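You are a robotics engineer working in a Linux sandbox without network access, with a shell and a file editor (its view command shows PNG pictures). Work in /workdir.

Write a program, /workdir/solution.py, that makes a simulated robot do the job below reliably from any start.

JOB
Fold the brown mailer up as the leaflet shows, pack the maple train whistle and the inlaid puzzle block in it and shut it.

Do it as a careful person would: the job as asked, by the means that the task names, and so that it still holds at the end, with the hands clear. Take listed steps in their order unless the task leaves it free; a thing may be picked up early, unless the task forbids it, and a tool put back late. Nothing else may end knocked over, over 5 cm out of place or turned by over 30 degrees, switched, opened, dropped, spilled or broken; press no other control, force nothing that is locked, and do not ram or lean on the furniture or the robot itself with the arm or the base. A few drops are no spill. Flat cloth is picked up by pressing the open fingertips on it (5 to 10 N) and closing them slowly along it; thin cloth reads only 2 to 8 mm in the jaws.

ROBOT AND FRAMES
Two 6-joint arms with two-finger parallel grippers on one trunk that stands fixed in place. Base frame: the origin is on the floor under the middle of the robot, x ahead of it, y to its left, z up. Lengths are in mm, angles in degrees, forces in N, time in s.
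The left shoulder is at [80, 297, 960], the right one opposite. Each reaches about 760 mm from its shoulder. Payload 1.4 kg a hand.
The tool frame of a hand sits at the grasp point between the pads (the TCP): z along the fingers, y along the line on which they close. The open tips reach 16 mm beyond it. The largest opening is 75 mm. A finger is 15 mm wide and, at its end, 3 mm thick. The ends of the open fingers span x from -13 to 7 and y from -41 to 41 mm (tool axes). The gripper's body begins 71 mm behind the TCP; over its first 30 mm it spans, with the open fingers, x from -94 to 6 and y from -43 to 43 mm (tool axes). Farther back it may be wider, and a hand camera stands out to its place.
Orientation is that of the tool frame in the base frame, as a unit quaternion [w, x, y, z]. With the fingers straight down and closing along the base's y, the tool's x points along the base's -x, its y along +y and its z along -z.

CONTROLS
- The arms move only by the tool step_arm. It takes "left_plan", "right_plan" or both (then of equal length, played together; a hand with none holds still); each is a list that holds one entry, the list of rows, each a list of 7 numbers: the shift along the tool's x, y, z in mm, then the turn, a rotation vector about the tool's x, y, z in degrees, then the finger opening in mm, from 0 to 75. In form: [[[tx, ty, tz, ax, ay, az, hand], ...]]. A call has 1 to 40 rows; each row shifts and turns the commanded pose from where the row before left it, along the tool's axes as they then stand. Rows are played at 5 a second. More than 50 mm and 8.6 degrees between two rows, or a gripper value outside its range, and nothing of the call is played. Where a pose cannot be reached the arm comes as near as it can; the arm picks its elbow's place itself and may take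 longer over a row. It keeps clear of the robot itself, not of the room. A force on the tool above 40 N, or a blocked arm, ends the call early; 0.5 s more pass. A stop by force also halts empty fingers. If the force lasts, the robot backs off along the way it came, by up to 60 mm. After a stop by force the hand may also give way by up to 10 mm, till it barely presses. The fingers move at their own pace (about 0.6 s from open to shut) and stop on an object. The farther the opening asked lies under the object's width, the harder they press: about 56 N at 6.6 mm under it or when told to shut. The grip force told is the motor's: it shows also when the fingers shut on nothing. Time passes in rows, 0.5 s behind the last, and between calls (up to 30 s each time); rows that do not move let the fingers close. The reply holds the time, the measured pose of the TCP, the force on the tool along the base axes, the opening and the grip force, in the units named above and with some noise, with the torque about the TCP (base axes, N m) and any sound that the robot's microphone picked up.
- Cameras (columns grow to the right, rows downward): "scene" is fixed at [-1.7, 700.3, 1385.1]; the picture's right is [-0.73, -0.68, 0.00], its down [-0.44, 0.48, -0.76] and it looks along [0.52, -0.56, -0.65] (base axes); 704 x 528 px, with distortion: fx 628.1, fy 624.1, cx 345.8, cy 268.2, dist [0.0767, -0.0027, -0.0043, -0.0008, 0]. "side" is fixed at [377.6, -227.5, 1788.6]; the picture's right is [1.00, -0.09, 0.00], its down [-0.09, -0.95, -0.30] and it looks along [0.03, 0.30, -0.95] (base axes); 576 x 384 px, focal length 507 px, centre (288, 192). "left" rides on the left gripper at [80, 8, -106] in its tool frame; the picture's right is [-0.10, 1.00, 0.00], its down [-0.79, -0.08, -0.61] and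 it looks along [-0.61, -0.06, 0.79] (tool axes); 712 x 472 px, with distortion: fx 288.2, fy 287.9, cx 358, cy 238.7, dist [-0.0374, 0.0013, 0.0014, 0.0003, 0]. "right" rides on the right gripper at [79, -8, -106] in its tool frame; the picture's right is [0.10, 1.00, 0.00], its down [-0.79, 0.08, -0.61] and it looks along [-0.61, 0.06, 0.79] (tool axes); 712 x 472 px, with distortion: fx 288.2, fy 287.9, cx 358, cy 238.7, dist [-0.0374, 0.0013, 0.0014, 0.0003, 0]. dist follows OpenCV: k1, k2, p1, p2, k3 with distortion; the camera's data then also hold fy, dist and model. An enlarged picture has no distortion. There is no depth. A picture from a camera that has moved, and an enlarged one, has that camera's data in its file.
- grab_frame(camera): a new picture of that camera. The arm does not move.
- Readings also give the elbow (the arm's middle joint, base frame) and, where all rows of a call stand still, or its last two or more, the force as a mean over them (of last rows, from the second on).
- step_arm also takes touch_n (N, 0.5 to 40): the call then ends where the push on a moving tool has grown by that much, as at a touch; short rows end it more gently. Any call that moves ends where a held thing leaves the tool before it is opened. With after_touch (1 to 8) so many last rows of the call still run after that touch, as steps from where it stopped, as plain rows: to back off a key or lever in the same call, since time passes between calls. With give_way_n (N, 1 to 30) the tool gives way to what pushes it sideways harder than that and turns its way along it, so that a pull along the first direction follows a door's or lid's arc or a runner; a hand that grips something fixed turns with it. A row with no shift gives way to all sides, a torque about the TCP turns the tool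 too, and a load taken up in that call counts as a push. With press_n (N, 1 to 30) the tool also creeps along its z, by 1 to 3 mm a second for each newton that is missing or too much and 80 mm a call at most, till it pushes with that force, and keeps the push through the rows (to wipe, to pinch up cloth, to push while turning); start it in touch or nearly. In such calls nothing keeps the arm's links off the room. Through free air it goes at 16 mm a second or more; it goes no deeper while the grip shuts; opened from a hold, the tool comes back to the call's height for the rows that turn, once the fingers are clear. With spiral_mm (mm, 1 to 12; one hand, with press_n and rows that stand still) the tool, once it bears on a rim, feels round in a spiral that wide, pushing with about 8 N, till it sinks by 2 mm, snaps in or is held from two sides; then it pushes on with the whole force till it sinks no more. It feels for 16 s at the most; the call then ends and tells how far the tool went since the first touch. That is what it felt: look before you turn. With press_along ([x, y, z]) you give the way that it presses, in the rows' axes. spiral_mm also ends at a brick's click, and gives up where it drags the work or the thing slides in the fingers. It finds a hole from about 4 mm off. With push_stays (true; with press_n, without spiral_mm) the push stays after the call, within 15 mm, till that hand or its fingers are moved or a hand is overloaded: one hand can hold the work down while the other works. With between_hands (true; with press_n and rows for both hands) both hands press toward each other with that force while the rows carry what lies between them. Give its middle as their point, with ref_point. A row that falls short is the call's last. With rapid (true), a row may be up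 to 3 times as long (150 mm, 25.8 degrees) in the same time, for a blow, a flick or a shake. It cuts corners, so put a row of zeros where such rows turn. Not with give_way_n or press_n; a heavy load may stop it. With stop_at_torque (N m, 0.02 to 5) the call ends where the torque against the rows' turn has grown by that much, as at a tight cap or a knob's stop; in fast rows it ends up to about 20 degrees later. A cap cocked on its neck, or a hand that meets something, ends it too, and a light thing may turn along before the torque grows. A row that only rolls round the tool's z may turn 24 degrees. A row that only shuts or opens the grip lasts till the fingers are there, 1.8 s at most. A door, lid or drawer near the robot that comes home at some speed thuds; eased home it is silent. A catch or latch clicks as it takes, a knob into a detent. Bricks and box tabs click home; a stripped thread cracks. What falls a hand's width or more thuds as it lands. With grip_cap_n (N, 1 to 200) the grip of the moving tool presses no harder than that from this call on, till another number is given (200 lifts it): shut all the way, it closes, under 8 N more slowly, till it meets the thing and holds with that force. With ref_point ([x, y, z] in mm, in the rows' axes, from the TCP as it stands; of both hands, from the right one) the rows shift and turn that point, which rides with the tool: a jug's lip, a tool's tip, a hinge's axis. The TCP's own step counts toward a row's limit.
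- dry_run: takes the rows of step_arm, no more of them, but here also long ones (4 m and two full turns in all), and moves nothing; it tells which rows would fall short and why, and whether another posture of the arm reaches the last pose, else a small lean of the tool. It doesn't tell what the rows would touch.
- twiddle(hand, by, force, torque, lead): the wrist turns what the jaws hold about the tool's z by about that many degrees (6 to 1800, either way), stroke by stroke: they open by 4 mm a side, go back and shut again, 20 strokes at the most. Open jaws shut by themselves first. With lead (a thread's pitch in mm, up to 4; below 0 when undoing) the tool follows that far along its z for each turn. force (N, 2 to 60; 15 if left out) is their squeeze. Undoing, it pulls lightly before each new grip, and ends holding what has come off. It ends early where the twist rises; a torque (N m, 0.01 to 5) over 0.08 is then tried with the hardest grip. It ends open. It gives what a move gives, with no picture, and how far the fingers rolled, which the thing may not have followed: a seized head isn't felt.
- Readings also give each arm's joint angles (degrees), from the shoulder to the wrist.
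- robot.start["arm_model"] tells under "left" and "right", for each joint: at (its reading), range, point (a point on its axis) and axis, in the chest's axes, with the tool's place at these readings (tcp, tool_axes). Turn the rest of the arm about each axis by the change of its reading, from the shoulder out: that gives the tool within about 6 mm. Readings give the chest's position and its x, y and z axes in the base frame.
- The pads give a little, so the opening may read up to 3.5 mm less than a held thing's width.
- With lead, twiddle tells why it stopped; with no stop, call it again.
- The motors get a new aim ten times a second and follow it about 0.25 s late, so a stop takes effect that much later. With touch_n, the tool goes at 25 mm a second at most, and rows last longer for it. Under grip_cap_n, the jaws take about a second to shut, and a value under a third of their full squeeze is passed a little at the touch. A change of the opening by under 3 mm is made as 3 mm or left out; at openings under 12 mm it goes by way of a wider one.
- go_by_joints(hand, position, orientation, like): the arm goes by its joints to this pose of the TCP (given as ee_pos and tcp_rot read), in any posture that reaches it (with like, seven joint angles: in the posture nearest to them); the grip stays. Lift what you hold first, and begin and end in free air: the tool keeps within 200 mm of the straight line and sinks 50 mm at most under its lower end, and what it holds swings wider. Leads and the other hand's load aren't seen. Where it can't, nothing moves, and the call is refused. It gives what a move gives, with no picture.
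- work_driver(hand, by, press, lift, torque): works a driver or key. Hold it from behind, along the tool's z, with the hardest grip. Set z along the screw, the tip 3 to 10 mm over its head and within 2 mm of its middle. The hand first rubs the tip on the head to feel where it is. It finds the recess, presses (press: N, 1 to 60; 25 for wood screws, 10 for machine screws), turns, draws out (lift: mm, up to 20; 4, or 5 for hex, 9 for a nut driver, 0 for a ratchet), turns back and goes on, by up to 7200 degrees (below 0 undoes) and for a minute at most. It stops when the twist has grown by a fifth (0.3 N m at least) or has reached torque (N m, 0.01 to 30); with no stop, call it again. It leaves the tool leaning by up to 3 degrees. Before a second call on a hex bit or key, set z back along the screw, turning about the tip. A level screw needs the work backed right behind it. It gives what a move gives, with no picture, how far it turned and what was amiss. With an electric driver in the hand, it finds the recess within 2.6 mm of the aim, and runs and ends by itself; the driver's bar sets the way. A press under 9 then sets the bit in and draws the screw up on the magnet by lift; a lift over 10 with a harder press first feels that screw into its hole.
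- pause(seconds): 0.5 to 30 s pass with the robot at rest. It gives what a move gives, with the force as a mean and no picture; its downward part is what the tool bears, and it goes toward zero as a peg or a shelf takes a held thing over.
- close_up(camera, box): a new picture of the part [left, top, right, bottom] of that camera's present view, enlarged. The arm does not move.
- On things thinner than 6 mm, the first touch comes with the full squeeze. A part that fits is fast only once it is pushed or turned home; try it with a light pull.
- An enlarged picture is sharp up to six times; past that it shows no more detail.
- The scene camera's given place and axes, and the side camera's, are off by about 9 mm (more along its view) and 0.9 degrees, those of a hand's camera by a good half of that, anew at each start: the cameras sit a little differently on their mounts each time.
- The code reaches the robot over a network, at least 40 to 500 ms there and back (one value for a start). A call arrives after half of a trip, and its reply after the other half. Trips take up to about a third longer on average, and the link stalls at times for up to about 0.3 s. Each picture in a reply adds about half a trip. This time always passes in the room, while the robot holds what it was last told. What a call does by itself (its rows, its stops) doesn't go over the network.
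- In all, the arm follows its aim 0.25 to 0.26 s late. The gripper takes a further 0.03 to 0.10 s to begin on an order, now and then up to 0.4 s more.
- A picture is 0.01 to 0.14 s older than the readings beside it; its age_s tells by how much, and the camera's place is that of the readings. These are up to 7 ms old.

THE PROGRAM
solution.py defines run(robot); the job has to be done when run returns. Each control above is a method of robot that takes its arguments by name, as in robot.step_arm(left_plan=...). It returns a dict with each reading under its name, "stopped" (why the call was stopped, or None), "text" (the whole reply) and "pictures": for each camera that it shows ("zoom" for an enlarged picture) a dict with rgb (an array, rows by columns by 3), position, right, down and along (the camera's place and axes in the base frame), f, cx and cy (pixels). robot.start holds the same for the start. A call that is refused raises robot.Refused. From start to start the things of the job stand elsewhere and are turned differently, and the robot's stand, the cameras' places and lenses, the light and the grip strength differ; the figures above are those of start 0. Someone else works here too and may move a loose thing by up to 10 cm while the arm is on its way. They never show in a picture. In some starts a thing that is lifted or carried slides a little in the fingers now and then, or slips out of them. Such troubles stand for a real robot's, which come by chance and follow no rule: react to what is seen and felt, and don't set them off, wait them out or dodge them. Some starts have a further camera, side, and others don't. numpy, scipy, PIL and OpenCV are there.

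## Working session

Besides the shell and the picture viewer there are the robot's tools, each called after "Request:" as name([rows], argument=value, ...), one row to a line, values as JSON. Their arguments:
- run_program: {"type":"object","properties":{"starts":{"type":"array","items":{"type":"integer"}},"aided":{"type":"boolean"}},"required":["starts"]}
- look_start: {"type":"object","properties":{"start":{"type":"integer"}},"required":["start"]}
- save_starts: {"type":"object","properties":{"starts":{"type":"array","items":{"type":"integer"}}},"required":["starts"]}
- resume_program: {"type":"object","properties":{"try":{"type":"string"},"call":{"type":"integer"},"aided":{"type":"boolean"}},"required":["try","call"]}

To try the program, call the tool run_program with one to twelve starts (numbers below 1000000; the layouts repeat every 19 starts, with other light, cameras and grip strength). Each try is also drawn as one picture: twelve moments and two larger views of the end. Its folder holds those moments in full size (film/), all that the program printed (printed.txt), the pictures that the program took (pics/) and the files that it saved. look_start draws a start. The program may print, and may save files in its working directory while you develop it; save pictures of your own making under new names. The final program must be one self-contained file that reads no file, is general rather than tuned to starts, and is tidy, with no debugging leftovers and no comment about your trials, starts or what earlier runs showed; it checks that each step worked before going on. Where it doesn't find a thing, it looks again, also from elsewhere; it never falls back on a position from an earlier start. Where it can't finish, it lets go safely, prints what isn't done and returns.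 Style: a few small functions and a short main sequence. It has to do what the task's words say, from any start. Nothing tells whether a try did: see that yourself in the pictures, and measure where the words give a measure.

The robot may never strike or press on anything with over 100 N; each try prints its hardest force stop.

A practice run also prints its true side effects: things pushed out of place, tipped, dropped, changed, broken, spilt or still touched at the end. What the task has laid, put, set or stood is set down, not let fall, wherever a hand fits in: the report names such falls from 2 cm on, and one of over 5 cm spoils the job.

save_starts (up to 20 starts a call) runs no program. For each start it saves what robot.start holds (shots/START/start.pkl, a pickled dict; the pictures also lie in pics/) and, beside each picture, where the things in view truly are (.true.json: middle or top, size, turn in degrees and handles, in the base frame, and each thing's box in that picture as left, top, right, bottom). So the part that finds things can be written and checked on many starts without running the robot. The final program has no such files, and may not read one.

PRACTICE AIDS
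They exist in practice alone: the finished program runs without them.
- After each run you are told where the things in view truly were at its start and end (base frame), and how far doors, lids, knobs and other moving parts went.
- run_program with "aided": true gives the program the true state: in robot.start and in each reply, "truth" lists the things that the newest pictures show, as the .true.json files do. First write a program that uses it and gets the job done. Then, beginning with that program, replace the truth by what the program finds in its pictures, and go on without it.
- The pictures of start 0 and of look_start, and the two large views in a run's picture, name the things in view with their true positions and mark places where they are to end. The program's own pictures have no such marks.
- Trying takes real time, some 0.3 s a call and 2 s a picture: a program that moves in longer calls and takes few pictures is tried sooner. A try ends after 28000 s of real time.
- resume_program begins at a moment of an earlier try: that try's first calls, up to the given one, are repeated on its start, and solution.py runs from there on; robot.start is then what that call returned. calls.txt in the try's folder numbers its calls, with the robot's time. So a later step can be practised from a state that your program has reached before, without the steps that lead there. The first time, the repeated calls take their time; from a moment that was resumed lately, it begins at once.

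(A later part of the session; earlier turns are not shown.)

```bash
cd /workdir; cat src/e_rig.py src/f_moves.py
```

```text
# ---------------------------------------------------------------- moving the arms

@dataclass
class Way:
    """A waypoint: the tool's true pose, the opening, and a force for the fingertips to exert there."""
    tool: np.ndarray
    opening: float
    push: tuple = (0, 0, 0)

    def shifted(self, shift):
        return replace(self, tool=pose(shift) @ self.tool, push=(0, 0, 0))

    def within(self, frame):
        """This waypoint, given in a frame, in the base frame."""
        return Way(frame @ self.tool, self.opening, frame[:3, :3] @ vec(*self.push))

    def toward(self, other, share):
        twist = to_twist(inverse(self.tool) @ other.tool)
        tool = self.tool @ from_twist(share * twist)
        tip = (1 - share) * apply(self.tool, FINGERTIP) + share * apply(other.tool, FINGERTIP)
        tool[:3, 3] += tip - apply(tool, FINGERTIP)
        return Way(tool, (1 - share) * self.opening + share * other.opening,
                   (1 - share) * vec(*self.push) + share * vec(*other.push))


def steps_between(start, end, pace, turn_pace):
    twist = to_twist(inverse(start) @ end)
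    return int(np.ceil(max(np.linalg.norm(twist[:3]) / pace, np.linalg.norm(twist[3:]) / turn_pace, 1e-3)))


class Arm:
    """One arm: its last readings, the waypoint it is bound for and the command that takes it there."""

    def __init__(self, side, belief, reply):
        self.side, self.name, self.belief = side, HAND[side], belief
        self.read(reply)
        self.opening = min(self.width, 75.0)
        self.trim = np.zeros(6)
        self.restart()

    def read(self, reply):
        w, x, y, z = reply[f"{self.name}_tcp_rot"]
        self.reading = pose(reply[f"{self.name}_ee_pos"], Rotation.from_quat([x, y, z, w]).as_matrix())
        self.joints = solve_joints(self.side, self.reading)
        self.width, self.squeeze = reply[f"{self.name}_gripper_width"], reply[f"{self.name}_finger_force"]
        self.force = vec(*reply.get(f"{self.name}_mean force", reply[f"{self.name}_contact_force"]))

    def restart(self):
        """Take the present readings for the command, as the robot does after a stop."""
        self.command, self.goal, self.push = self.joints, self.joints, (0, 0, 0)
        self.heading = np.zeros(6)

    def tool_at(self, joints):
        return true_pose(self.side, joints, self.belief[self.name])

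    def joints_for(self, tool):
        return readings_for(self.side, tool, self.belief[self.name])

    @property
    def tool(self):
        return self.tool_at(self.joints)

    @property
    def way(self):
        return Way(self.tool_at(self.goal), self.opening, self.push)

    def command_for(self, way):
        """Joint command for the next waypoint, ahead of it by the friction's lag and the springs' give."""
        joints = np.clip(self.joints_for(way.tool), JOINT_LOW, JOINT_HIGH)
        self.heading = np.clip(self.heading + (joints - self.goal) / 0.25, -1, 1)
        self.goal, self.push, self.opening = joints, way.push, way.opening
        give = np.degrees(joint_torques(self.side, joints, vec(*way.push), FINGERTIP) / 1000 / STIFFNESS)
        return np.clip(joints + give + FRICTION_LAG * self.heading + self.trim, JOINT_LOW, JOINT_HIGH)


class Rig:
    """The robot: both arms, the cameras and what has been learnt from them."""

    def __init__(self, robot):
        self.robot, self.belief = robot, Belief()
        self.arms = {side: Arm(side, self.belief, robot.start) for side in HAND}
        self.left, self.right = self.arms[LEFT], self.arms[RIGHT]
        self.heard = ""
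        self.far_end = 600.0                     # beyond this x the leaflet may stand
        self.tray = pose((400, -250, TABLE))

    def call(self, control, **arguments):
        reply = getattr(self.robot, control)(**arguments)
        if "left_ee_pos" in reply:
            self.heard += reply["text"]
            for arm in self.arms.values():
                arm.read(reply)
        return reply

    def picture(self, camera):
        data = self.call("grab_frame", camera=camera)["pictures"][camera]
        return Picture(camera, data, {arm.name: arm for arm in self.arms.values()}.get(camera))

    def look(self, camera):
        return self.belief.refine(self.picture(camera))

    def move(self, paths, pace=35, rest=1, again=2, **options):
        """Play the waypoints of one or both arms together, at so many mm a row; go on after a stop that has passed."""
        rows, legs = {arm: [] for arm in paths}, []
        for leg in range(max(map(len, paths.values()))):
            spans = {arm: (arm.way, path[min(leg, len(path) - 1)]) for arm, path in paths.items()}
            count = max(steps_between(start.tool, end.tool, pace, min(7, pace / 2)) for start, end in spans.values())
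            for step in range(1, count + 1):
                self.add_rows(rows, {arm: start.toward(end, step / count) for arm, (start, end) in spans.items()})
            legs += [leg] * (max(map(len, rows.values())) - len(legs))
        for arm in rows:
            rows[arm] += [[0.0] * 6 + [float(arm.opening)]] * rest
        for first in range(0, len(legs) + rest, 40):
            reply = self.call("step_arm", **{f"{arm.name}_plan": [rows[arm][first:first + 40]] for arm in rows}, **options)
            if reply["stopped"] or "out of reach" in reply["text"]:
                for arm in rows:
                    arm.restart()
                if not again or max(np.linalg.norm(arm.force) for arm in rows) > 20:
                    return False
                row = re.search(r"row (\d+)", reply["text"])
                leg = legs[min(first + (int(row[1]) - 1 if row else 0), len(legs) - 1)]
                left = {arm: path[min(leg, len(path) - 1):] for arm, path in paths.items()}
                return self.move(left, min(pace, 15), rest, again - 1, **options)
        return True

    @staticmethod
    def add_rows(rows, ways):
        spans = {arm: (arm.command, arm.command_for(way)) for arm, way in ways.items()}
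        count = max(steps_between(linkage(arm.side, start)[2], linkage(arm.side, end)[2], 45, 8)
                    for arm, (start, end) in spans.items())
        for arm, (start, end) in spans.items():
            tools = [linkage(arm.side, joints)[2] for joints in np.linspace(start, end, count + 1)]
            rows[arm] += [[*to_twist(inverse(before) @ after).tolist(), float(arm.opening)]
                          for before, after in zip(tools, tools[1:])]
            arm.command = end

    def settle(self, *arms, within=1.2, most=3):
        """Correct the commands, by so many degrees at most, until the fingertips read where they are bound."""
        for _ in range(4):
            off = [arm for arm in arms
                   if np.linalg.norm(apply(arm.tool, FINGERTIP) - apply(arm.way.tool, FINGERTIP)) > within]
            if not off:
                return
            for arm in off:
                arm.trim = np.clip(arm.trim + 0.8 * (arm.goal - arm.joints), -most, most)
            self.move({arm: [arm.way] for arm in off})

    def steer(self, arm, ways, holder):
        """Take a hand through waypoints against a load, and keep the other from yielding to it."""
        trims = arm.trim, holder.trim
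        holder.trim, holder.goal = holder.trim + holder.goal - holder.joints, holder.joints
        for way in ways:
            self.move({arm: [way]}, pace=10)
            self.settle(arm, holder, within=2.5, most=vec(4, 4, 4, 12, 12, 12))
            self.st("steer", arm, holder)
        arm.trim, holder.trim = trims
# ---------------------------------------------------------------- getting about without knocking anything

PARKED = vec(-45, -15, 110, 70, 90, 0)
PLATFORM_FRONT, PLATFORM_TOP = 162.0, 872.0
TRAY_HALF = vec(80, 100, 22)
# Balls (x, y, z, radius) that fill a finger, measured from its pad, and the gripper's body.
FINGER_BALLS = np.array([
    (6, 1, 14, 2), (-2, 1, 14, 2), (5, 2, 3, 3), (-12, 2, 3, 3), (4, 3, -10, 4), (-23, 3, -10, 4), (2, 6, -24, 6),
    (-35, 6, -24, 6), (-16, 6, -24, 6), (-1, 10, -40, 9), (-25, 10, -40, 9), (-50, 10, -40, 9), (-4, 14, -59, 12),
    (-30, 14, -59, 12), (-56, 14, -59, 12), (-82, 14, -60, 12)], float)
BODY_BALLS = np.array(
    [(x, y, -81, 13) for x in (-83, -57, -31, -5) for y in (-32, 0, 32)] + [(-44, 0, z, 33) for z in (-110, -145, -180)]
    + [(x, 0, -123, 12) for x in (5, 30, 55)] + [(87, 0, -118, 22)], float)


def touch(point, rotation, opening=0, finger=0, push=(0, 0, 0)):
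    """The waypoint that has a fingertip (finger 1 or -1 along the tool's y) or the spot between them at a point."""
    tip = FINGERTIP + np.multiply.outer(finger * (opening / 2 + 1), Y)
    return Way(pose(np.asarray(point, float) - dot(rotation, tip[..., None, :]), rotation), opening, tuple(push))


def arm_balls(arm, joints, opening):
    """Centres and radii of balls that fill the fingers, the gripper's body and the forearm."""
    finger = FINGER_BALLS + (0, opening / 2, 0, 0)
    gripper = np.vstack([finger, finger * (1, -1, 1, 1), BODY_BALLS])
    points, axes, _ = linkage(arm.side, joints)
    (_, _, elbow, bend, wrist, _), yaw_axis = np.moveaxis(points, -2, 0), axes[..., 4, :]
    links = np.stack([*np.linspace(elbow, bend, 6), (bend + wrist) / 2, wrist + 40 * arm.side * yaw_axis], -2)
    return np.concatenate([apply(arm.tool_at(joints), gripper[:, :3]), links], -2), np.r_[gripper[:, 3], [42] * 8]


def ease(arm, way):
    """How far inside their limits the joints are at a waypoint (degrees), or the gripper off the platform (mm)."""
    body = apply(way.tool, [(8, 0, 16), (100, 0, -120), (-44, 0, -190)] +
                 [(x, y, -80) for x in (-94, 6) for y in (-64, 64)])
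    room = np.maximum(body[..., 0] - PLATFORM_FRONT, body[..., 2] - PLATFORM_TOP).min(-1)
    return np.minimum(joint_margin(arm.joints_for(way.tool)), room)


def easiest(arm, choices, enough=12):
    """Of some lists of waypoints, the first that the arm can take with ease, or else the easiest."""
    return max(choices, key=lambda ways: min(enough, *(ease(arm, way) for way in ways)))


class Room:
    """What one arm has to keep clear of: the mailer, the table and the tray, the leaflet, the other arm."""

    def __init__(self, rig, arm, place=None, angles=(), touching=()):
        other = rig.arms[-arm.side]
        self.arm, self.far_end, self.tray, self.touching = arm, rig.far_end, inverse(rig.tray), touching
        self.other, self.other_radii = arm_balls(other, other.goal, max(other.opening, other.width))
        poses = panel_poses(rig.belief.place if place is None else place, {**rig.belief.angles, **dict(angles)})
        self.panels = {name: inverse(panel) for name, panel in poses.items() if name not in touching}

    def gaps(self, joints, opening):
        """For each of the arm's balls, how far it is from the nearest thing."""
        centres, radii = arm_balls(self.arm, joints, opening)
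        x, height = centres[..., 0], centres[..., 2] - TABLE
        gaps = {"table": height, "leaflet": self.far_end + 0.3 * height - x,
                "platform": np.maximum(x - PLATFORM_FRONT, centres[..., 2] - PLATFORM_TOP),
                "tray": np.linalg.norm(np.maximum(abs(apply(self.tray, centres)) - TRAY_HALF, 0), axis=-1),
                "arm": (cdist(centres.reshape(-1, 3), self.other) - self.other_radii).min(1).reshape(x.shape)}
        for name, back in self.panels.items():
            local = apply(back, centres)
            gaps[name] = np.hypot(np.maximum(outside_by(name, local), 0), local[..., 2] - BOARD / 2) - BOARD / 2
        if "table" in self.touching:
            gaps["table"] = height + 99 * (radii < 5)
        self.last = {name: (gap - radii - np.minimum(radii, 12) * 0.6).min(-1) for name, gap in gaps.items()}
        return np.min(list(gaps.values()), 0) - radii, radii

    def gap(self, joints, opening):
        return self.gaps(joints, opening)[0].min(-1)

    def spare(self, way):
        """Room to spare at a waypoint beyond what is wise to keep, which is least at the fingertips."""
        gaps, radii = self.gaps(np.clip(self.arm.joints_for(way.tool), JOINT_LOW, JOINT_HIGH), way.opening)
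        return np.minimum((gaps - 0.6 * np.minimum(radii, 12)).min(-1), ease(self.arm, way) - 5)


@dataclass
class Stage:
    """A moment of a motion: a stack of waypoints that would do, given in the mailer's frame."""
    options: Way
    angles: dict                  # the creases that have changed by then
    touching: tuple = ()
    costs: np.ndarray = 0
    families: np.ndarray = 0      # from stage to stage, a plan keeps to one family
    place: np.ndarray = None


@dataclass
class Plan:
    arm: Arm
    ways: list
    picks: list
    spares: list
    cost: float


def plan(rig, arm, stages, limit=np.inf):
    """Pick a waypoint from each stage, so that the hand has room to spare all along and turns little.

    The plan ends early at a stage that would take its cost over the limit."""
    spares, origins, totals, before = [], [], 0, None
    for stage in stages:
        place = rig.belief.place if stage.place is None else stage.place
        spare = Room(rig, arm, place, stage.angles, stage.touching).spare(stage.options.within(place))
        rotations = stage.options.tool[:, :3, :3].reshape(-1, 9)
        arrivals = np.zeros((len(spare), 1))
        if before:
            arrivals = totals + 6 * (3 - rotations @ before[0].T) + 1e6 * np.not_equal.outer(stage.families, before[1])
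        sums = arrivals.min(1) + np.exp(np.minimum(-spare / 3, 10)) + stage.costs
        if before and sums.min() > limit:
            break
        totals, before = sums, (rotations, stage.families)
        spares.append(spare)
        origins.append(arrivals.argmin(1))
    picks = [totals.argmin()]
    for origin in origins[:0:-1]:
        picks.insert(0, origin[picks[0]])
    ways = [replace(stage.options, tool=stage.options.tool[pick]) for stage, pick in zip(stages, picks)]
    return Plan(arm, ways, picks, [spare[pick] for spare, pick in zip(spares, picks)], totals.min())


def grid(*ranges):
    """All combinations of some values, as one flat array for each range."""
    return [values.ravel() for values in np.meshgrid(*ranges, indexing="ij")]


def route(rig, arm, way, wanted=22):
    """Joint angles that lead to a waypoint by the shortest of some detours that keeps clear of everything."""
    room, opening = Room(rig, arm), max(arm.opening, way.opening)
    low, high = JOINT_LOW + 4, JOINT_HIGH - 4

    def stations(joints):
        tool = arm.tool_at(joints)
        away = unit((tool[:3, 3] - apply(rig.belief.place, (60, 0, 0))) * (1, 1, 0))
        return [joints] + [np.clip(arm.joints_for(pose(up * Z + aside) @ tool), low, high) for up in (50, 110, 190, 280)
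                           for aside in (0, 70 * away, -60 * tool[:3, 2], -70 * X)]

    nodes = stations(arm.goal) + stations(np.clip(arm.joints_for(way.tool), JOINT_LOW, JOINT_HIGH))
    first, last = 0, len(nodes) // 2
    ends = [(apply(arm.tool_at(nodes[end]), FINGERTIP), room.gap(nodes[end], opening)) for end in (first, last)]

    @cache
    def lack(a, b):
        joints = np.linspace(nodes[a], nodes[b], 3 + int(abs(nodes[a] - nodes[b]).max() / 2.5))[1:-1]
        tips = apply(arm.tool_at(joints), FINGERTIP)
        needed = np.min([gap - 2 + 0.15 * np.linalg.norm(tips - end, axis=1) for end, gap in ends], 0)
        return (np.minimum(needed, wanted) - room.gap(joints, opening)).max()

    def length(path):
        return sum(np.linalg.norm((nodes[a] - nodes[b]) * (3, 3, 2, 1.5, 1, 0.5)) for a, b in zip(path, path[1:]))

    paths = sorted(((first, a, b, last) for a in range(last) for b in range(last, len(nodes))), key=length)
    for allowed in (0, 6, 14, 30):
        for start, a, b, end in paths:
            if lack(start, a) <= allowed and lack(b, end) <= allowed and lack(a, b) <= allowed:
                return [nodes[a], nodes[b], nodes[end]]
    raise Unfinished(f"the {arm.name} hand finds no free way")


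def travel(rig, arm, way):
    """Take a hand through free air to a waypoint, easing in and out of each leg."""
    ways, before, arm.trim = [], arm.goal, DROOP
    for joints in route(rig, arm, way):
        if abs(joints - before).max() > 0.01:
            tools = arm.tool_at(np.linspace(before, joints, 6))
            count = 4 + sum(steps_between(start, end, 7, 1.1) for start, end in zip(tools, tools[1:])) // 4
            shares = (1 - np.cos(np.linspace(0, np.pi, count + 1)[1:])) / 2
            ways += [Way(tool, way.opening) for tool in arm.tool_at(before + np.outer(shares, joints - before))]
        before = joints
    rig.move({arm: ways or [way]}, pace=45, rest=2)
    rig.st("come", arm)


def park(rig, arm):
    if abs(arm.goal - PARKED).max() > 3:
        travel(rig, arm, Way(arm.tool_at(PARKED), arm.opening))


# ---------------------------------------------------------------- looking

HAND_CAMERA, GAZE = vec(80, 0, -106), unit(vec(-0.25, 0, 1))


def viewpoint(target, distance, rotation):
    return Way(pose(target - rotation @ (HAND_CAMERA + distance * GAZE), rotation), 75)


def calibrate(rig, arm):
    """Learn an arm's errors from pictures of the flat blank, taken in varied postures."""
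    target = apply(rig.belief.place, (20, 50 * arm.side, 0))
    bearing = np.degrees(np.arctan2(*(target - shoulder(arm.side))[1::-1]))
    for swerve, pitch, roll, distance in ((0, 85, 0, 300), (-40, 70, -75, 240), (50, 60, -50, 230),
                                          (0, 60, 0, 220), (-50, 60, 50, 230), (40, 70, 75, 240)):
        ways = [viewpoint(target, distance + farther, aim(bearing + swerve * share, pitch, roll))
                for share in (1, 0.6, 0.3, 0) for farther in (0, 40, 80)]
        ways = [way for way in ways if ease(arm, way) > 3]
        if ways:
            travel(rig, arm, ways[0])
            rig.look(arm.name)
```

```bash
cd /workdir; cat src/g_walls.py src/h_sides.py
```

```text
# ---------------------------------------------------------------- lifting flat panels, moving the blank, raising walls

OUTWARD = {"front": -1, "back": 1}
EAR_LENGTH = 55.3


def ear_of(wall, side):
    return f"{HAND[side]} {wall} ear"


def springs_back_to(angle):
    """Where a crease comes to rest after it has been folded this far."""
    return 0.57 * angle - 6.6


def pry_plan(rig, arm, name, along, width):
    """With one fingertip in a flat panel's crease and one at its edge, the hand leans over and takes the edge along."""
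    panel = PANELS[name]
    crease = panel_pose(panel.parent, rig.belief.angles) @ pose(panel.hinge * (1, 1, 0) + along * X,
                                                                axes_from(Z, np.cross(panel.axis, Z)))
    flat = [other for other in PANELS if panel_pose(other, rig.belief.angles)[2, 2] > 0.94]
    heading, pitch = grid((90, -90), range(45, 130, 5))

    def stage(lean, height, opening, push=0):
        rotation = turn(Y, lean) @ aim(heading, pitch)
        ways = touch((10, 0, height), rotation, opening, np.sign(rotation[:, 0, 1]), (0, 0, -push)).within(crease)
        return Stage(ways, {}, ("table", name, *flat), ((pitch - 90) / 40) ** 2, np.arange(len(pitch)))

    span = width + 10
    return plan(rig, arm, [stage(-3.5, 15, 75), stage(-3.5, 3, 75, 12), stage(-3.5, 3, span, 12), stage(-1.5, 3, span, 12),
                           stage(12, 3, width, 12), stage(52, 3, width - 3, 12), stage(52, 15, 75), stage(20, 60, 75)])


def pry(rig, found):
    arm = found.arm
    hover, down, closed, levelled, begun, leaning, loose, clear = (way.within(rig.belief.place) for way in found.ways)
    travel(rig, arm, hover)
    rig.settle(arm)
    rig.move({arm: [replace(down, push=(0, 0, 0)), down]}, pace=6, rest=2)
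    shutting = [closed] * 2 + [closed.toward(levelled, share) for share in np.linspace(0, 1, 10)]
    rig.move({arm: [replace(way, opening=0) for way in shutting]}, grip_cap_n=6)
    rig.st("caught", arm)
    leans = [levelled.toward(begun, 0.4), levelled.toward(begun, 0.7), begun, leaning]
    rig.move({arm: [replace(way, opening=0) for way in leans]}, pace=12)
    rig.st("leant", arm)
    rig.move({arm: [replace(leaning, opening=75, push=(0, 0, -3)), loose, clear]}, grip_cap_n=200)


def ear_stages(rig, wall, side, folds, places=None):
    """Stages that pinch an ear's corner and then carry its wall through some angles, the ear bending as suits the arm."""
    ear, angles = ear_of(wall, side), rig.belief.angles
    slant, flip, bend = grid(range(30, 111, 10), (1, -1), range(-40, 81, 5))
    corner = np.column_stack([OUTWARD[wall] * (59 + np.interp(slant, (0, 45, 90), (48, 40, 27))),
                              side * (95 + np.interp(slant, (0, 45, 90), (20, 35, 47))), np.full(len(slant), BOARD / 2)])
    fingers = -between(OUTWARD[wall] * X, side * Y, slant)
    grasps, families = pose(corner, axes_from(fingers, flip[:, None] * np.cross(Z, fingers))), slant * flip
    now, first = panel_pose(ear, angles) @ grasps, panel_pose(ear, {wall: folds[0], ear: bend}) @ grasps
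    around = pose(apply(now, -7 * Z) - apply(first, -7 * Z)) @ first
    lower_tip = apply(around, FINGERTIP)[:, 2] - 17 * abs(around[:, 2, 1])
    around = pose(np.clip(7 - lower_tip, 0, 9)[:, None] * around[:, :3, 1] * np.sign(around[:, 2:3, 1])) @ around
    askew = 0.004 * ((bend - angles[ear]) ** 2 + (folds[0] - angles[wall]) ** 2)
    stages = [Stage(Way(pose(-35 * now[:, :3, 2]) @ around, 32), {}, (ear,), askew, families),
              Stage(Way(around, 32), {}, (ear,), askew, families)]
    for fold, place in zip(folds, places or [None] * len(folds)):
        least, most = np.interp(fold, (0, 90, 145), (-10, -25, -40)), np.interp(fold, (90, 120, 145), (80, 10, -10))
        stages.append(Stage(Way(panel_pose(ear, {wall: fold, ear: bend}) @ grasps, 0), {wall: fold}, (ear,),
                            1e3 * ((bend < least) | (bend > most)), families, place))
    return stages


def pinch(rig, arm, outside, around, held):
    """Bring the open fingers round a panel's edge and shut them on it; tells whether they hold it."""
    travel(rig, arm, outside)
    rig.settle(arm)
    rig.move({arm: [around]}, pace=8, rest=2)
    rig.st("around", arm)
    rig.move({arm: [around.toward(held, share) for share in (0.25, 0.5, 0.75, 1)]}, pace=8, rest=3, grip_cap_n=200)
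    if arm.squeeze < 25:
        rig.st("weak", arm)
        rig.move({arm: [replace(held, opening=20)]}, rest=2, grip_cap_n=100)
        rig.move({arm: [held]}, rest=3)
    rig.st("shut", arm)
    return arm.width > 0.8


def let_go(rig, arm, way):
    """Open the fingers on the way to a waypoint and draw them back from there."""
    way = replace(way, opening=32, push=(0, 0, 0))
    rig.move({arm: [replace(arm.way, opening=20, push=(0, 0, 0)), way]}, pace=15)
    back = easiest(arm, [[way.shifted(up * Z - (45 - up) * way.tool[:3, 2])] for up in (0, 20, 40)])
    rig.move({arm: back}, pace=15)
    rig.st("away", arm)


def wall_plans(rig, wall):
    """Ways to fold a wall farther by one of its ears, with the angles that they pass; the best first."""
    angles, found = rig.belief.angles, []
    for side in HAND:
        if angles[wall] + angles[ear_of(wall, side)] > 18:
            for head_start in (0, 15, 30) if angles[wall] > 12 else (0,):
                folds = np.r_[angles[wall] + head_start:138:14, 145]
                stages = ear_stages(rig, wall, side, folds)
                found += [(plan(rig, arm, stages, limit=25), folds) for arm in rig.arms.values()]
    found = [(each, folds[:len(each.ways) - 2]) for each, folds in found if len(each.ways) > 3]
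    return sorted(found, key=lambda item: item[0].cost - item[1][-1])


def fold_by_ear(rig, found, folds):
    arm, (outside, around, *ways) = found.arm, (way.within(rig.belief.place) for way in found.ways)
    if pinch(rig, arm, outside, around, ways[0]):
        for way in ways[1:]:
            rig.move({arm: [replace(way, push=(0, 0, -3))]}, pace=12, rest=0)
            rig.st("fold", arm)
        rig.call("pause", seconds=25)
        rest = springs_back_to(folds[-1])
        rig.move({arm: [replace(way, push=(0, 0, -1.5)) for way, fold in zip(ways, folds) if fold > rest + 22][::-1]}, pace=12)
        rig.st("back", arm)
        ways = [ways[abs(folds - rest - 8).argmin()]]
    let_go(rig, arm, ways[0])


def shift_plans(rig, side, wall, target):
    """Ways to drag the blank to a place, or part of the way, by a lifted ear of a flat wall; the best first."""
    places = [pose((x, y, TABLE), turn(Z, heading)) for x, y, heading in np.linspace(rig.belief["place"], target, 6)]
    stages = ear_stages(rig, wall, side, [rig.belief[wall]] * len(places), places)
    return sorted(((plan(rig, arm, stages, limit=25), places) for arm in rig.arms.values()),
                  key=lambda item: item[0].cost - 15 * len(item[0].ways))


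def shift_by_ear(rig, found, places):
    arm, (outside, around, *ways) = found.arm, map(Way.within, found.ways, places[:1] * 2 + places)
    if pinch(rig, arm, outside, around, ways[0]):
        rig.move({arm: ways}, pace=15)
        rig.st("dragged", arm)
    let_go(rig, arm, arm.way)


def lift_ear(rig, wall, worth):
    """Pry up the ear of a flat wall that would be worth most once it is up."""
    def merit(side):
        with rig.belief.supposing({ear_of(wall, side): 30}):
            return worth(side)

    choices = [(pry_plan(rig, arm, ear_of(wall, side), OUTWARD[wall] * 83, EAR_LENGTH), merit(side))
               for side in HAND for arm in rig.arms.values()]
    pry(rig, max(choices, key=lambda choice: choice[1] - choice[0].cost)[0])


def off_place(rig, target):
    off = abs(rig.belief["place"] - target)
    return max(off / (12, 15, 5))


def shift_flat(rig, wall, target):
    """One step toward having the blank at a place, while a wall of it is still flat."""
    def merit(item):
        return 15 * len(item[0].ways) - item[0].cost

    lifted = [side for side in HAND if rig.belief[ear_of(wall, side)] > 18]
    found = [item for side in lifted for item in shift_plans(rig, side, wall, target) if len(item[0].ways) > 4]
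    if found:
        shift_by_ear(rig, *max(found, key=merit))
    else:
        lift_ear(rig, wall, lambda side: merit(shift_plans(rig, side, wall, target)[0]) - 1e3 * (side in lifted))


def raise_wall(rig, wall, target):
    for _ in range(10):
        rig.observe()
        if rig.belief[wall] > 72:
            return
        if rig.belief[wall] < 12 and off_place(rig, target) > 1:
            shift_flat(rig, wall, target)
        elif found := wall_plans(rig, wall):
            log(found[0][0].arm.name, found[0][1], found[0][0].cost, np.round(found[0][0].spares))
            fold_by_ear(rig, *found[0])
        else:
            lift_ear(rig, wall, lambda side: max([folds[-1] - each.cost for each, folds in wall_plans(rig, wall)] + [0]))
        for arm in rig.arms.values():
            park(rig, arm)
    raise Unfinished(f"the {wall} wall does not stand")
# ---------------------------------------------------------------- ears and side walls

# Points on the edges of the shut fingers.
STYLUS = np.array([(x, y * np.interp(z, (-60, -13, 0, 16), (26, 7, 4.5, 2.3)), z) for z in range(16, -70, -4)
                   for x in np.linspace(np.interp(z, (-52, -40, 16), (-90, -58, -4)), 8, 4) for y in (-1, 1)])


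def grasps_at(x, y, fingers, flip):
    """Poses in the flat blank's frame with the board between the pads."""
    x, y, z = np.broadcast_arrays(x, y, np.full(len(flip), BOARD / 2))
    return pose(np.column_stack([x, y, z]), axes_from(fingers, flip[:, None] * np.cross(Z, fingers)))


def grip_plan(rig, arm, name, grasps, goals, costs=0, also=()):
    """Pinch a panel in one of some ways and take it through some sets of crease angles."""
    angles, families = rig.belief.angles, np.arange(len(grasps))
    around = panel_pose(name, angles) @ grasps
    return plan(rig, arm, [Stage(Way(around @ pose(-40 * Z), 32), {}, (name, *also), 0, families),
                           Stage(Way(around, 32), {}, (name, *also), costs, families),
                           *(Stage(Way(panel_pose(name, {**angles, **goal}) @ grasps, 0), goal, (name, *also), 0, families)
                             for goal in goals)])


def hold_plan(rig, arm):
    """Pinch the front wall from above, near the arm's own end and leaning away from the other."""
    lean, flip, along = grid(range(-10, 56, 5), (1, -1), (40, 50, 60))
    grasps = grasps_at(-105, arm.side * along, -between(-X, arm.side * Y, lean), flip)
    body = apply(panel_pose("front", {"front": 90}) @ grasps, BODY_BALLS[:, :3])
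    crowding = np.exp(-(arm.side * body[..., 1] - BODY_BALLS[:, 3]).min(1) / 25)
    return grip_plan(rig, arm, "front", grasps, [{"front": 87}], crowding)


def set_ear(rig, arm, wall, side):
    """Pinch a folded ear from above and bring it, and its wall, square."""
    ear = ear_of(wall, side)
    slant, flip = grid(range(0, 61, 5), (1, -1))
    grasps = grasps_at(OUTWARD[wall] * 99, side * 130, -between(OUTWARD[wall] * X, side * Y, slant), flip)
    found = grip_plan(rig, arm, ear, grasps, [{}, {wall: 92, ear: 90}, {wall: 86, ear: 90}])
    log("set", found.picks[0], np.round(found.spares), found.cost)
    outside, around, held, beyond, square = (way.within(rig.belief.place) for way in found.ways)
    if pinch(rig, arm, outside, around, held):
        rig.move({arm: [beyond]}, pace=6, rest=8)
        rig.st("beyond", arm)
        rig.move({arm: [square]}, pace=3)
    let_go(rig, arm, arm.way)


def hold(rig, arm):
    found = hold_plan(rig, arm)
    log("hold", found.picks, np.round(found.spares), found.cost)
    outside, around, held = (way.within(rig.belief.place) for way in found.ways)
    return pinch(rig, arm, outside, around, replace(held, push=(0, 0, -4)))


def stylus_stage(name, angles, spot, outward, tilts, slants, back=0, push=1.5):
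    """The shut fingers' tip on the underside of a panel, at a spot of the flat blank.

    The hand is tilted off the panel's face, and slanted from a direction along it toward the panel's far edge."""
    tilt, slant, roll = grid(tilts, slants, range(-180, 180, 15))
    far = np.cross(PANELS[name].axis, Z)
    fingers = -between(between(outward, -far, slant), -Z, tilt)
    rotation = axes_from(fingers, Z) @ turn(Z, roll)
    points = vec(*spot, 0) + (STYLUS - FINGERTIP) @ rotation.swapaxes(1, 2)
    proud = np.where(outside_by(name, points) < 0, points[..., 2], 0).max(1)
    ways = touch(vec(*spot, 0) - proud[:, None] * Z - back * fingers, rotation, push=push * Z)
    return Stage(ways.within(panel_pose(name, angles)), angles, (name,), (proud / 10) ** 2)


def ear_plan(rig, arm, wall, side):
    ear, angles = ear_of(wall, side), rig.belief.angles

    def stage(bend, **more):
        return stylus_stage(ear, {**angles, ear: bend}, (OUTWARD[wall] * 87, side * 133), OUTWARD[wall] * X,
                            (-30, -15, 0, 15, 30, 45), (-20, 0, 20, 35, 50), **more)

    start = angles[ear] - 18
    return plan(rig, arm, [stage(start, back=55, push=0), stage(start, push=0),
                           *map(stage, np.linspace(start + 25, 152, 7)), stage(75, push=0), stage(70, back=55, push=0)])


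def fold_ear(rig, arm, wall, side):
    found = ear_plan(rig, arm, wall, side)
    log("ear", wall, side, np.round(found.spares), found.cost)
    above, *ways, loose, clear = (way.within(rig.belief.place) for way in found.ways)
    travel(rig, arm, above)
    rig.settle(arm)
    rig.move({arm: ways[:5]}, pace=12)
    rig.st("half", arm)
    rig.move({arm: ways[5:]}, pace=12)
    rig.call("pause", seconds=20)
    rig.st("swept", arm)
    rig.move({arm: [*ways[-2:-4:-1], loose, clear]}, pace=15)
    rig.st("clear", arm)


def flap_of(side):
    return [f"{HAND[side]} {part}" for part in ("outer", "rim", "inner")]


def side_plan(rig, arm, side):
    """The shut fingers lift a side flap and bend it over; opening, they then roll it down round the ears."""
    pitch, along = grid(range(45, 91, 5), range(-35, 11, 5))

    def stage(y, z, lean, opening, folds, press=0):
        tips = np.column_stack([along, 0 * along + side * y, 0 * along + z])
        ways = touch(tips, turn(X, -side * lean) @ aim(0, pitch), opening, -side, (0, 0, -press))
        touching = ("table", "floor", *flap_of(side), ear_of("front", side), ear_of("back", side))
        return Stage(ways, dict(zip(flap_of(side), folds)), touching, (along / 40) ** 2 + ((pitch - 90) / 80) ** 2)

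    stages = [stage(y, z, 50, 0, (0, 0, 0)) for y, z in ((255, 30), (238, 13), (208, 13))]
    for rise in (25, 45, 65, 85):
        stages.append(stage(*(vec(98, 0) + 104 * vec(*cos_sin(rise))), np.interp(rise, (25, 85), (50, 28)), 0, (rise, 0, 0)))
    for dip in (-60, -35, -10, 15, 35, 52, 66):
        y, z = vec(92, 63) - np.interp(dip, (-10, 66), (42, 59)) * vec(*cos_sin(dip))
        lean = np.interp(dip, (0, 60), (25, 0))
        stages.append(stage(y, z, lean, (102 - y) / cos_sin(lean)[0], (90, 45 + dip / 2, 45 + dip / 2), 2 * (dip > -20)))
    return plan(rig, arm, [*stages, stage(94, 8, 0, 0, (90, 90, 90)), stage(80, 10, 0, 28, (90, 90, 90)),
                           stage(80, 85, 0, 28, (90, 90, 90))])


def latch(rig, arm, side, shut):
    """With the rolled-down wall squeezed between the fingers, lean the hand inward till the tabs click into their slots."""
    centre, rig.heard = apply(shut.tool, FINGERTIP) * (1, 0, 0) + (0, side * 94.5, 10), ""

    def way(lean, press):
        return touch(centre, turn(X, side * lean) @ shut.tool[:3, :3], push=(0, 0, -press)).within(rig.belief.place)

    for lean, press in ((0, 8), (4, 10), (8, 12), (12, 14), (16, 16), (20, 16), (24, 16)):
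        rig.move({arm: [way(lean, press)]}, pace=6, rest=3)
        rig.st(f"lean {lean}", arm)
    rig.move({arm: [way(10, 10), way(0, 4)]}, pace=6)
    return "click" in rig.heard


def fold_side(rig, arm, holder, side):
    """Tip the mailer so that the fingers get under a side flap, then roll the flap up, over and down."""
    found, place, held = side_plan(rig, arm, side), rig.belief.place, holder.way
    log("side", side, np.round(found.spares), found.cost)
    ways = [way.within(place) for way in found.ways]
    pivot = place @ pose((0, -side * (100 if rig.belief[flap_of(-side)[0]] > 60 else 150), 0))
    travel(rig, arm, ways[0])
    rig.settle(arm)
    rig.move({holder: [replace(held.within(pivot @ pose(rotation=turn(X, side * 7.5)) @ inverse(pivot)), push=(0, 0, 0))]}, pace=4)
    rig.move({arm: ways[1:3]}, pace=10)
    rig.st("under", arm)
    rig.move({arm: [ways[3]], holder: [held]}, pace=6)
    rig.move({arm: ways[4:10]}, pace=10)
    rig.st("over", arm)
    rig.move({arm: ways[10:-2]}, pace=6, rest=4)
    rig.st("shut", arm, holder)
    let_go(rig, holder, holder.way)
    park(rig, holder)
    rig.mark("squeezed")
    if side == RIGHT:
        carry(rig, arm, (rig.belief["place"][0], 120, 3))
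    latch(rig, arm, side, found.ways[-3])
    rig.move({arm: [way.within(rig.belief.place) for way in found.ways[-2:]]}, pace=10)
    rig.st("out", arm)


def carry(rig, arm, target):
    """Slide the mailer, which a hand holds by a wall, to another place."""
    held = arm.way.within(inverse(rig.belief.place))
    places = [pose((x, y, TABLE), turn(Z, heading)) for x, y, heading in np.linspace(rig.belief["place"], target, 6)]
    rig.move({arm: [replace(held.within(place), push=(0, 0, 0)) for place in places]}, pace=10, rest=3)
    rig.belief.reset("place", target, (6, 6, 3))
    rig.st("carried", arm)
```

```bash
cd /workdir; cat src/j_lid.py src/d_vision.py
```

```text
# ---------------------------------------------------------------- the lid

def crease_frame(name, angles):
    """A frame on a panel's crease that rides with its parent: x toward the unfolded panel, z the way that it folds."""
    panel = PANELS[name]
    return panel_pose(panel.parent, angles) @ pose(panel.hinge, axes_from(Z, np.cross(Z, panel.axis)))


def clamp_plan(rig, arm):
    """Pinch the lid itself, reaching across its unfolded wing."""
    slant, flip, along = grid(range(0, 56, 5), (1, -1), (170, 185, 200))
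    grasps = grasps_at(along, arm.side * 80, -between(arm.side * Y, X, slant), flip)
    return grip_plan(rig, arm, "lid", grasps, [{}], ((slant - 30) / 40) ** 2, (f"{arm.name} wing",))


def roll_plan(rig, arm, name, spots, radius, moment):
    """One fingertip bends a flap of the lid over, the other comes round behind the lid, and they shut on both."""
    tilt, flip, along = grid(range(-40, 41, 10), (1, -1), spots)
    fingers = -between(X, Y, tilt)
    rotation, crease = axes_from(fingers, flip[:, None] * np.cross(Z, fingers)), crease_frame(name, rig.belief.angles)
    families, start = np.arange(len(tilt)), rig.belief[name]

    def stage(fold, opening, back=0, press=0):
        outward = between(-Z, X, fold)
        tips = radius * between(X, Z, fold) + 2 * outward + np.outer(along, Y) - back * fingers
        ways = touch(tips, rotation, opening, flip, -press * outward).within(crease)
        return Stage(ways, {name: np.clip(fold, start, 175)}, (name, "lid") if fold > 100 else (name,), (tilt / 60) ** 2, families)

    def span(fold):
        return radius * cos_sin(max(fold, 90))[1] + np.interp(fold, (90, 150), (12, 6))

    bending = [stage(fold, span(fold), 0, moment / radius * (fold < 120)) for fold in range(10, 150, 17)]
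    return plan(rig, arm, [stage(start - 25, 32, 45), stage(start - 25, 32), *bending, stage(176, 0)])


def roll(rig, arm, name, spots, radius, moment):
    """Fold a flap of the lid flat and keep it squeezed."""
    found = roll_plan(rig, arm, name, spots, radius, moment)
    log("roll", name, np.round(found.spares), found.cost)
    outside, *ways, shut = (way.within(rig.belief.place) for way in found.ways)
    travel(rig, arm, outside)
    rig.settle(arm)
    holder = rig.arms[-arm.side]
    rig.steer(arm, ways, holder)
    rig.move({arm: [shut], holder: [holder.way]}, pace=6, rest=4)
    rig.call("pause", seconds=25)
    rig.st("flat", arm)


def unroll(rig, arm, name):
    """Open the fingers that squeeze a flap, so that it springs back clear of them."""
    held = arm.way
    toward = np.sign(held.tool[:3, 1] @ (rig.belief.place @ crease_frame(name, rig.belief.angles))[:3, 2]) * held.tool[:3, 1]
    opened = replace(held.shifted(22 * toward), opening=65)
    rig.move({arm: [opened, opened.shifted(-35 * held.tool[:3, 2]), opened.shifted(-70 * held.tool[:3, 2])]}, pace=8)
    rig.st("unrolled", arm)


def close_plan(rig, arm):
    """The open fingers ride on the corner of lid and tuck, keeping the tuck bent in till it is inside the front wall."""
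    tilt, flip, along = grid(range(-30, 31, 10), (1, -1), (-25, 0, 25))

    def stage(lid, swing, opening, tip, finger, back=0, press=0):
        fingers = turn(Y, swing) @ -between(X, Y, tilt).T
        rotation = axes_from(fingers.T, flip[:, None] * np.cross(turn(Y, swing) @ Z, fingers.T))
        angles = {**rig.belief.angles, "lid": lid, "tuck": 100}
        crease = crease_frame("tuck", angles)
        ways = touch(tip + np.outer(along, Y), rotation, opening, finger * flip).within(crease)
        ways = Way(pose(back * Z) @ ways.tool, opening, (0, 0, -press))
        return Stage(ways, angles, ("tuck", "lid"), (tilt / 40) ** 2 + (along / 40) ** 2, np.arange(len(tilt)))

    start = rig.belief["lid"]
    on_tuck, on_lid = 33 * between(X, Z, 122) + 2 * between(-Z, X, 122), vec(-36, 0, -1.5)
    return plan(rig, arm, [stage(start, start, 50, on_tuck, 1, 75), stage(start, start, 44, on_tuck, 1, 10),
                           *(stage(lid, np.interp(lid, (0, 30, 70), (0, 22, 42)), 30, on_tuck, 1, press=np.interp(lid, (20, 50), (5, 2)))
                             for lid in np.linspace(start, 70, 8)),
                           stage(72, 66, 44, on_lid, -1, press=2), stage(78, 78, 50, on_lid, -1, press=3),
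                           stage(90, 90, 50, on_lid, -1, press=12), stage(90, 90, 50, on_lid, -1, 60)])


def close_lid(rig, arm):
    found = close_plan(rig, arm)
    log("close", np.round(found.spares), found.cost)
    above, *ways = (way.within(rig.belief.place) for way in found.ways)
    travel(rig, arm, above)
    rig.settle(arm)
    for i, way in enumerate(ways):
        rig.move({arm: [replace(way, opening=0) if 1 < i < 9 else way]}, pace=8, rest=2, grip_cap_n=8)
        rig.st("close", arm)


def fold_lid_flaps(rig):
    first, second = rig.right, rig.left
    found = clamp_plan(rig, first)
    pinch(rig, first, *(way.within(rig.belief.place) for way in found.ways))
    rig.observe()
    roll(rig, second, "tuck", vec(-20, 0, 20), 42, 200)
    unroll(rig, second, "tuck")
    rig.fake("tuck", 102)
    rig.observe()
    rig.mark("tuck")
    roll(rig, second, f"{second.name} wing", -second.side * vec(178, 190), 35, 60)
    let_go(rig, first, first.way)
    rig.observe()
    roll(rig, first, f"{first.name} wing", -first.side * vec(178, 190), 35, 60)
    for arm in (second, first):
        unroll(rig, arm, f"{arm.name} wing")
        rig.fake(f"{arm.name} wing", 100)
        rig.observe()
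        park(rig, arm)
    rig.observe()
# ---------------------------------------------------------------- pictures

class Picture:
    """A camera's picture, with the arm's readings if the camera rides on a hand."""

    def __init__(self, camera, data, arm=None):
        self.camera, self.data, self.side = camera, data, arm and arm.side
        self.nominal = pose(data["position"], axes_from(vec(*data["along"]), vec(*data["right"])))
        if arm:
            self.joints, self.mount = arm.joints, inverse(arm.reading) @ self.nominal
        self.rgb = cv2.GaussianBlur(data["rgb"].astype(np.float32), (0, 0), 0.6)
        red, green, blue = self.rgb.transpose(2, 0, 1)
        self.tan = red - blue + 0.15 * green
        dark = (self.rgb.max(2) < 95) & (red - blue < 0.22 * red + 6)
        solid = cv2.morphologyEx(np.uint8(dark), cv2.MORPH_OPEN, np.ones((9, 9)))
        self.blocked = cv2.dilate(solid, np.ones((9, 9)))

    def place(self, errors):
        if self.side:
            return true_pose(self.side, self.joints, errors) @ self.mount @ from_twist(errors[9:])
        return self.nominal @ from_twist(errors)

    def pixels(self, local):
        """Pixels of points given in the camera's frame."""
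        depth = np.maximum(local[..., 2], 1e-3)
        x, y = local[..., 0] / depth, local[..., 1] / depth
        k1, k2, p1, p2, k3 = self.data.get("dist", np.zeros(5))
        r2 = np.minimum(x * x + y * y, 4)
        gain = 1 + r2 * (k1 + r2 * (k2 + r2 * k3))
        x, y = x * gain + 2 * p1 * x * y + p2 * (r2 + 2 * x * x), y * gain + p1 * (r2 + 2 * y * y) + 2 * p2 * x * y
        return np.stack([self.data["cx"] + self.data["f"] * x,
                         self.data["cy"] + self.data.get("fy", self.data["f"]) * y], -1)

    def holds(self, pixels, border=4):
        return ((pixels > border) & (pixels < vec(*self.tan.shape[::-1]) - 1 - border)).all(-1)


def sample(image, pixels, order=1):
    return map_coordinates(image, [pixels[..., 1], pixels[..., 0]], order=order, mode="nearest")


@dataclass
class Outline:
    """The border points of the mailer that a camera should see."""
    index: np.ndarray
    points: np.ndarray
    pixels: np.ndarray
    normals: np.ndarray


def visible_outline(picture, camera, poses, angles):
    eye = camera[:3, 3]
    points, outward = np.zeros((2, len(SAMPLE_PANEL), 3))
    along, seen = np.zeros_like(points), np.zeros(len(points), bool)
    folded = np.isin(SAMPLE_CREASE, [name for name in HINGES if angles[name] > 40])
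    for name, panel in poses.items():
        mine = SAMPLE_PANEL == name
        local = apply(inverse(panel), eye)
        inner_face = local[2] > BOARD / 2
        points[mine] = apply(panel, SAMPLE_POINT[mine] + Z * BOARD * inner_face)
        outward[mine] = SAMPLE_NORMAL[mine] @ panel[:3, :3].T
        along[mine] = np.cross(panel[:3, 2], outward[mine])
        facing = abs(unit(local - SAMPLE_POINT[mine])[:, 2]) > 0.12
        seen[mine] = facing & ((SAMPLE_CREASE[mine] == "") | (folded[mine] & ~inner_face))
    for name, panel in poses.items():
        local, start = apply(inverse(panel), eye), apply(inverse(panel), points)
        share = (BOARD / 2 - start[:, 2]) / (local[2] - start[:, 2] + 1e-9)
        hit = start + share[:, None] * (local - start)
        seen &= (SAMPLE_PANEL == name) | (share < 0) | (share > 1) | (outside_by(name, hit) > 0.5)
    back = inverse(camera)
    pixels = picture.pixels(apply(back, points))
    seen &= picture.holds(pixels) & (apply(back, points)[:, 2] > 30)
    index = np.flatnonzero(seen)
    index = index[sample(picture.blocked, pixels[index], 0) == 0]
    points, pixels = points[index], pixels[index]
    tangents = picture.pixels(apply(back, points + along[index])) - pixels
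    normals = unit(tangents[:, ::-1] * (1, -1))
    normals *= np.sign(((picture.pixels(apply(back, points + outward[index])) - pixels) * normals).sum(1))[:, None]
    return Outline(index, points, pixels, normals)


def edge_offsets(picture, outline, reach):
    """For each outline point, how far along its normal the board's face ends, and whether it clearly does."""
    steps = np.arange(-reach - 3, reach + 3.1, 0.5)
    line = outline.pixels[:, None] + steps[:, None] * outline.normals[:, None]
    profile = sample(picture.tan, line)
    drop = -2 * gaussian_filter1d(profile, 1.5 if reach < 10 else 3, axis=1, order=1)
    drop = np.maximum(drop, -0.5 * drop * (reach < 10))
    drop *= (sample(picture.blocked, line, 0) == 0) & picture.holds(line, 1) & (abs(steps) <= reach)
    best = np.clip((drop * np.exp(-0.5 * (steps / reach) ** 2)).argmax(1), 1, len(steps) - 2)
    before, peak, after = (drop[np.arange(len(best)), best + k] for k in (-1, 0, 1))
    offsets = steps[best] + 0.25 * np.clip((before - after) / (before - 2 * peak + after - 1e-9), -1, 1)
    return offsets, peak > 4


# ---------------------------------------------------------------- what is known from the pictures

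ARM_DOUBT = vec(0.5, 0.8, 0.8, 3, 1.3, 2.5, 15, 8, 5, 3.5, 3.5, 5, 0.4, 0.4, 0.4)
FIXED_CAMERA_DOUBT = vec(6, 6, 12, 0.6, 0.6, 0.6)
SHAKE = vec(0.8, 0.8, 0.8, 0.15, 0.15, 0.15)     # what the arm's model leaves unexplained in one picture


class Belief:
    """A Gaussian estimate of the arms' and cameras' errors, the mailer's place and its crease angles."""

    def __init__(self):
        doubts = {"left": ARM_DOUBT, "right": ARM_DOUBT, "scene": FIXED_CAMERA_DOUBT, "side": FIXED_CAMERA_DOUBT,
                  "shake": SHAKE, "place": vec(15, 15, 2), **{name: vec(0.05) for name in HINGES}}
        ends = np.cumsum([len(doubt) for doubt in doubts.values()])
        self.slots = {name: np.arange(end - len(doubts[name]), end) for name, end in zip(doubts, ends)}
        self.mean = np.zeros(ends[-1])
        self.covariance = np.diag(np.concatenate(list(doubts.values())) ** 2)

    def __getitem__(self, name):
        values = self.mean[self.slots[name]]
        return values if len(values) > 1 else values[0]

    def doubt(self, name):
        return np.sqrt(np.diag(self.covariance)[self.slots[name]])

    def reset(self, name, value, doubt):
        slots = self.slots[name]
        self.mean[slots] = value
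        self.covariance[slots, :] = self.covariance[:, slots] = 0
        self.covariance[slots, slots] = np.square(doubt)

    def loosen(self, name, doubt):
        self.covariance[self.slots[name], self.slots[name]] += np.square(doubt)

    @contextmanager
    def supposing(self, changes):
        known = self.mean.copy()
        for name, value in changes.items():
            self.mean[self.slots[name]] = value
        yield
        self.mean = known

    @property
    def place(self):
        x, y, heading = self["place"]
        return pose((x, y, TABLE), turn(Z, heading))

    @property
    def angles(self):
        return {name: self[name] for name in HINGES}

    def camera(self, picture):
        return picture.place(self[picture.camera]) @ from_twist(self["shake"])

    def outline(self, picture):
        return visible_outline(picture, self.camera(picture), panel_poses(self.place, self.angles), self.angles)

    def slopes(self, picture, outline):
        """How far each outline point moves along its normal for a unit change of each unknown."""
        camera, errors = self.camera(picture), self[picture.camera]
        local = apply(inverse(camera), outline.points)
        by_local = np.stack([((picture.pixels(local + 0.01 * axis) - outline.pixels) * outline.normals).sum(1) / 0.01
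                             for axis in (X, Y, Z)], 1)
        by_world = by_local @ camera[:3, :3].T

        def by_turning(axis, centre):
            return np.radians((np.cross(axis, outline.points - centre) * by_world).sum(1))

        slopes = np.zeros((len(local), len(self.mean)))
        by_camera = -np.hstack([by_local, np.radians(np.cross(local, by_local))])
        back = inverse(picture.place(errors))
        twists = [to_twist(back @ picture.place(errors + 0.01 * change)) / 0.01 for change in np.eye(len(errors))]
        slopes[:, self.slots[picture.camera]] = by_camera @ np.transpose(twists)
        slopes[:, self.slots["shake"]] = by_camera
        slopes[:, self.slots["place"]] = np.column_stack([by_world[:, :2], by_turning(Z, self.place[:3, 3])])
        for name, panel in panel_poses(self.place, self.angles).items():
            if name != "floor":
                moved = np.isin(SAMPLE_PANEL[outline.index], [other for other in PANELS if name in carried_by(other)])
                slopes[:, self.slots[name][0]] = moved * by_turning(panel[:3, :3] @ PANELS[name].axis,
                                                                    apply(panel, PANELS[name].hinge))
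        return slopes

    def refine(self, picture):
        """Fit the outline to a picture's edges; gives the outline and which of its points found their edge."""
        self.reset("shake", 0, SHAKE)
        prior, information = self.mean.copy(), np.linalg.inv(self.covariance)
        for reach in (40, 26, 16, 10, 6, 4, 3, 3):
            outline = self.outline(picture)
            slopes = self.slopes(picture, outline)
            offsets, clear = edge_offsets(picture, outline, reach)
            spread = np.sqrt((slopes @ self.covariance * slopes).sum(1))
            if len(spread) and reach > 3 * np.percentile(spread, 95) + 6:
                continue
            change = np.zeros_like(prior)
            for scale in np.maximum(0.5, reach / vec(3, 3, 4, 6, 8, 8)):
                misses = offsets - slopes @ change
                weights = clear / (1 + (misses / scale) ** 2) ** 2 / (3 * scale) ** 2
                total = information + slopes.T @ (slopes * weights[:, None])
                change = np.linalg.solve(total, slopes.T @ (weights * offsets) + information @ (prior - self.mean))
            self.mean += change
        self.covariance = np.linalg.inv(total)
        return outline, clear & (abs(misses) < 1.2)
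```

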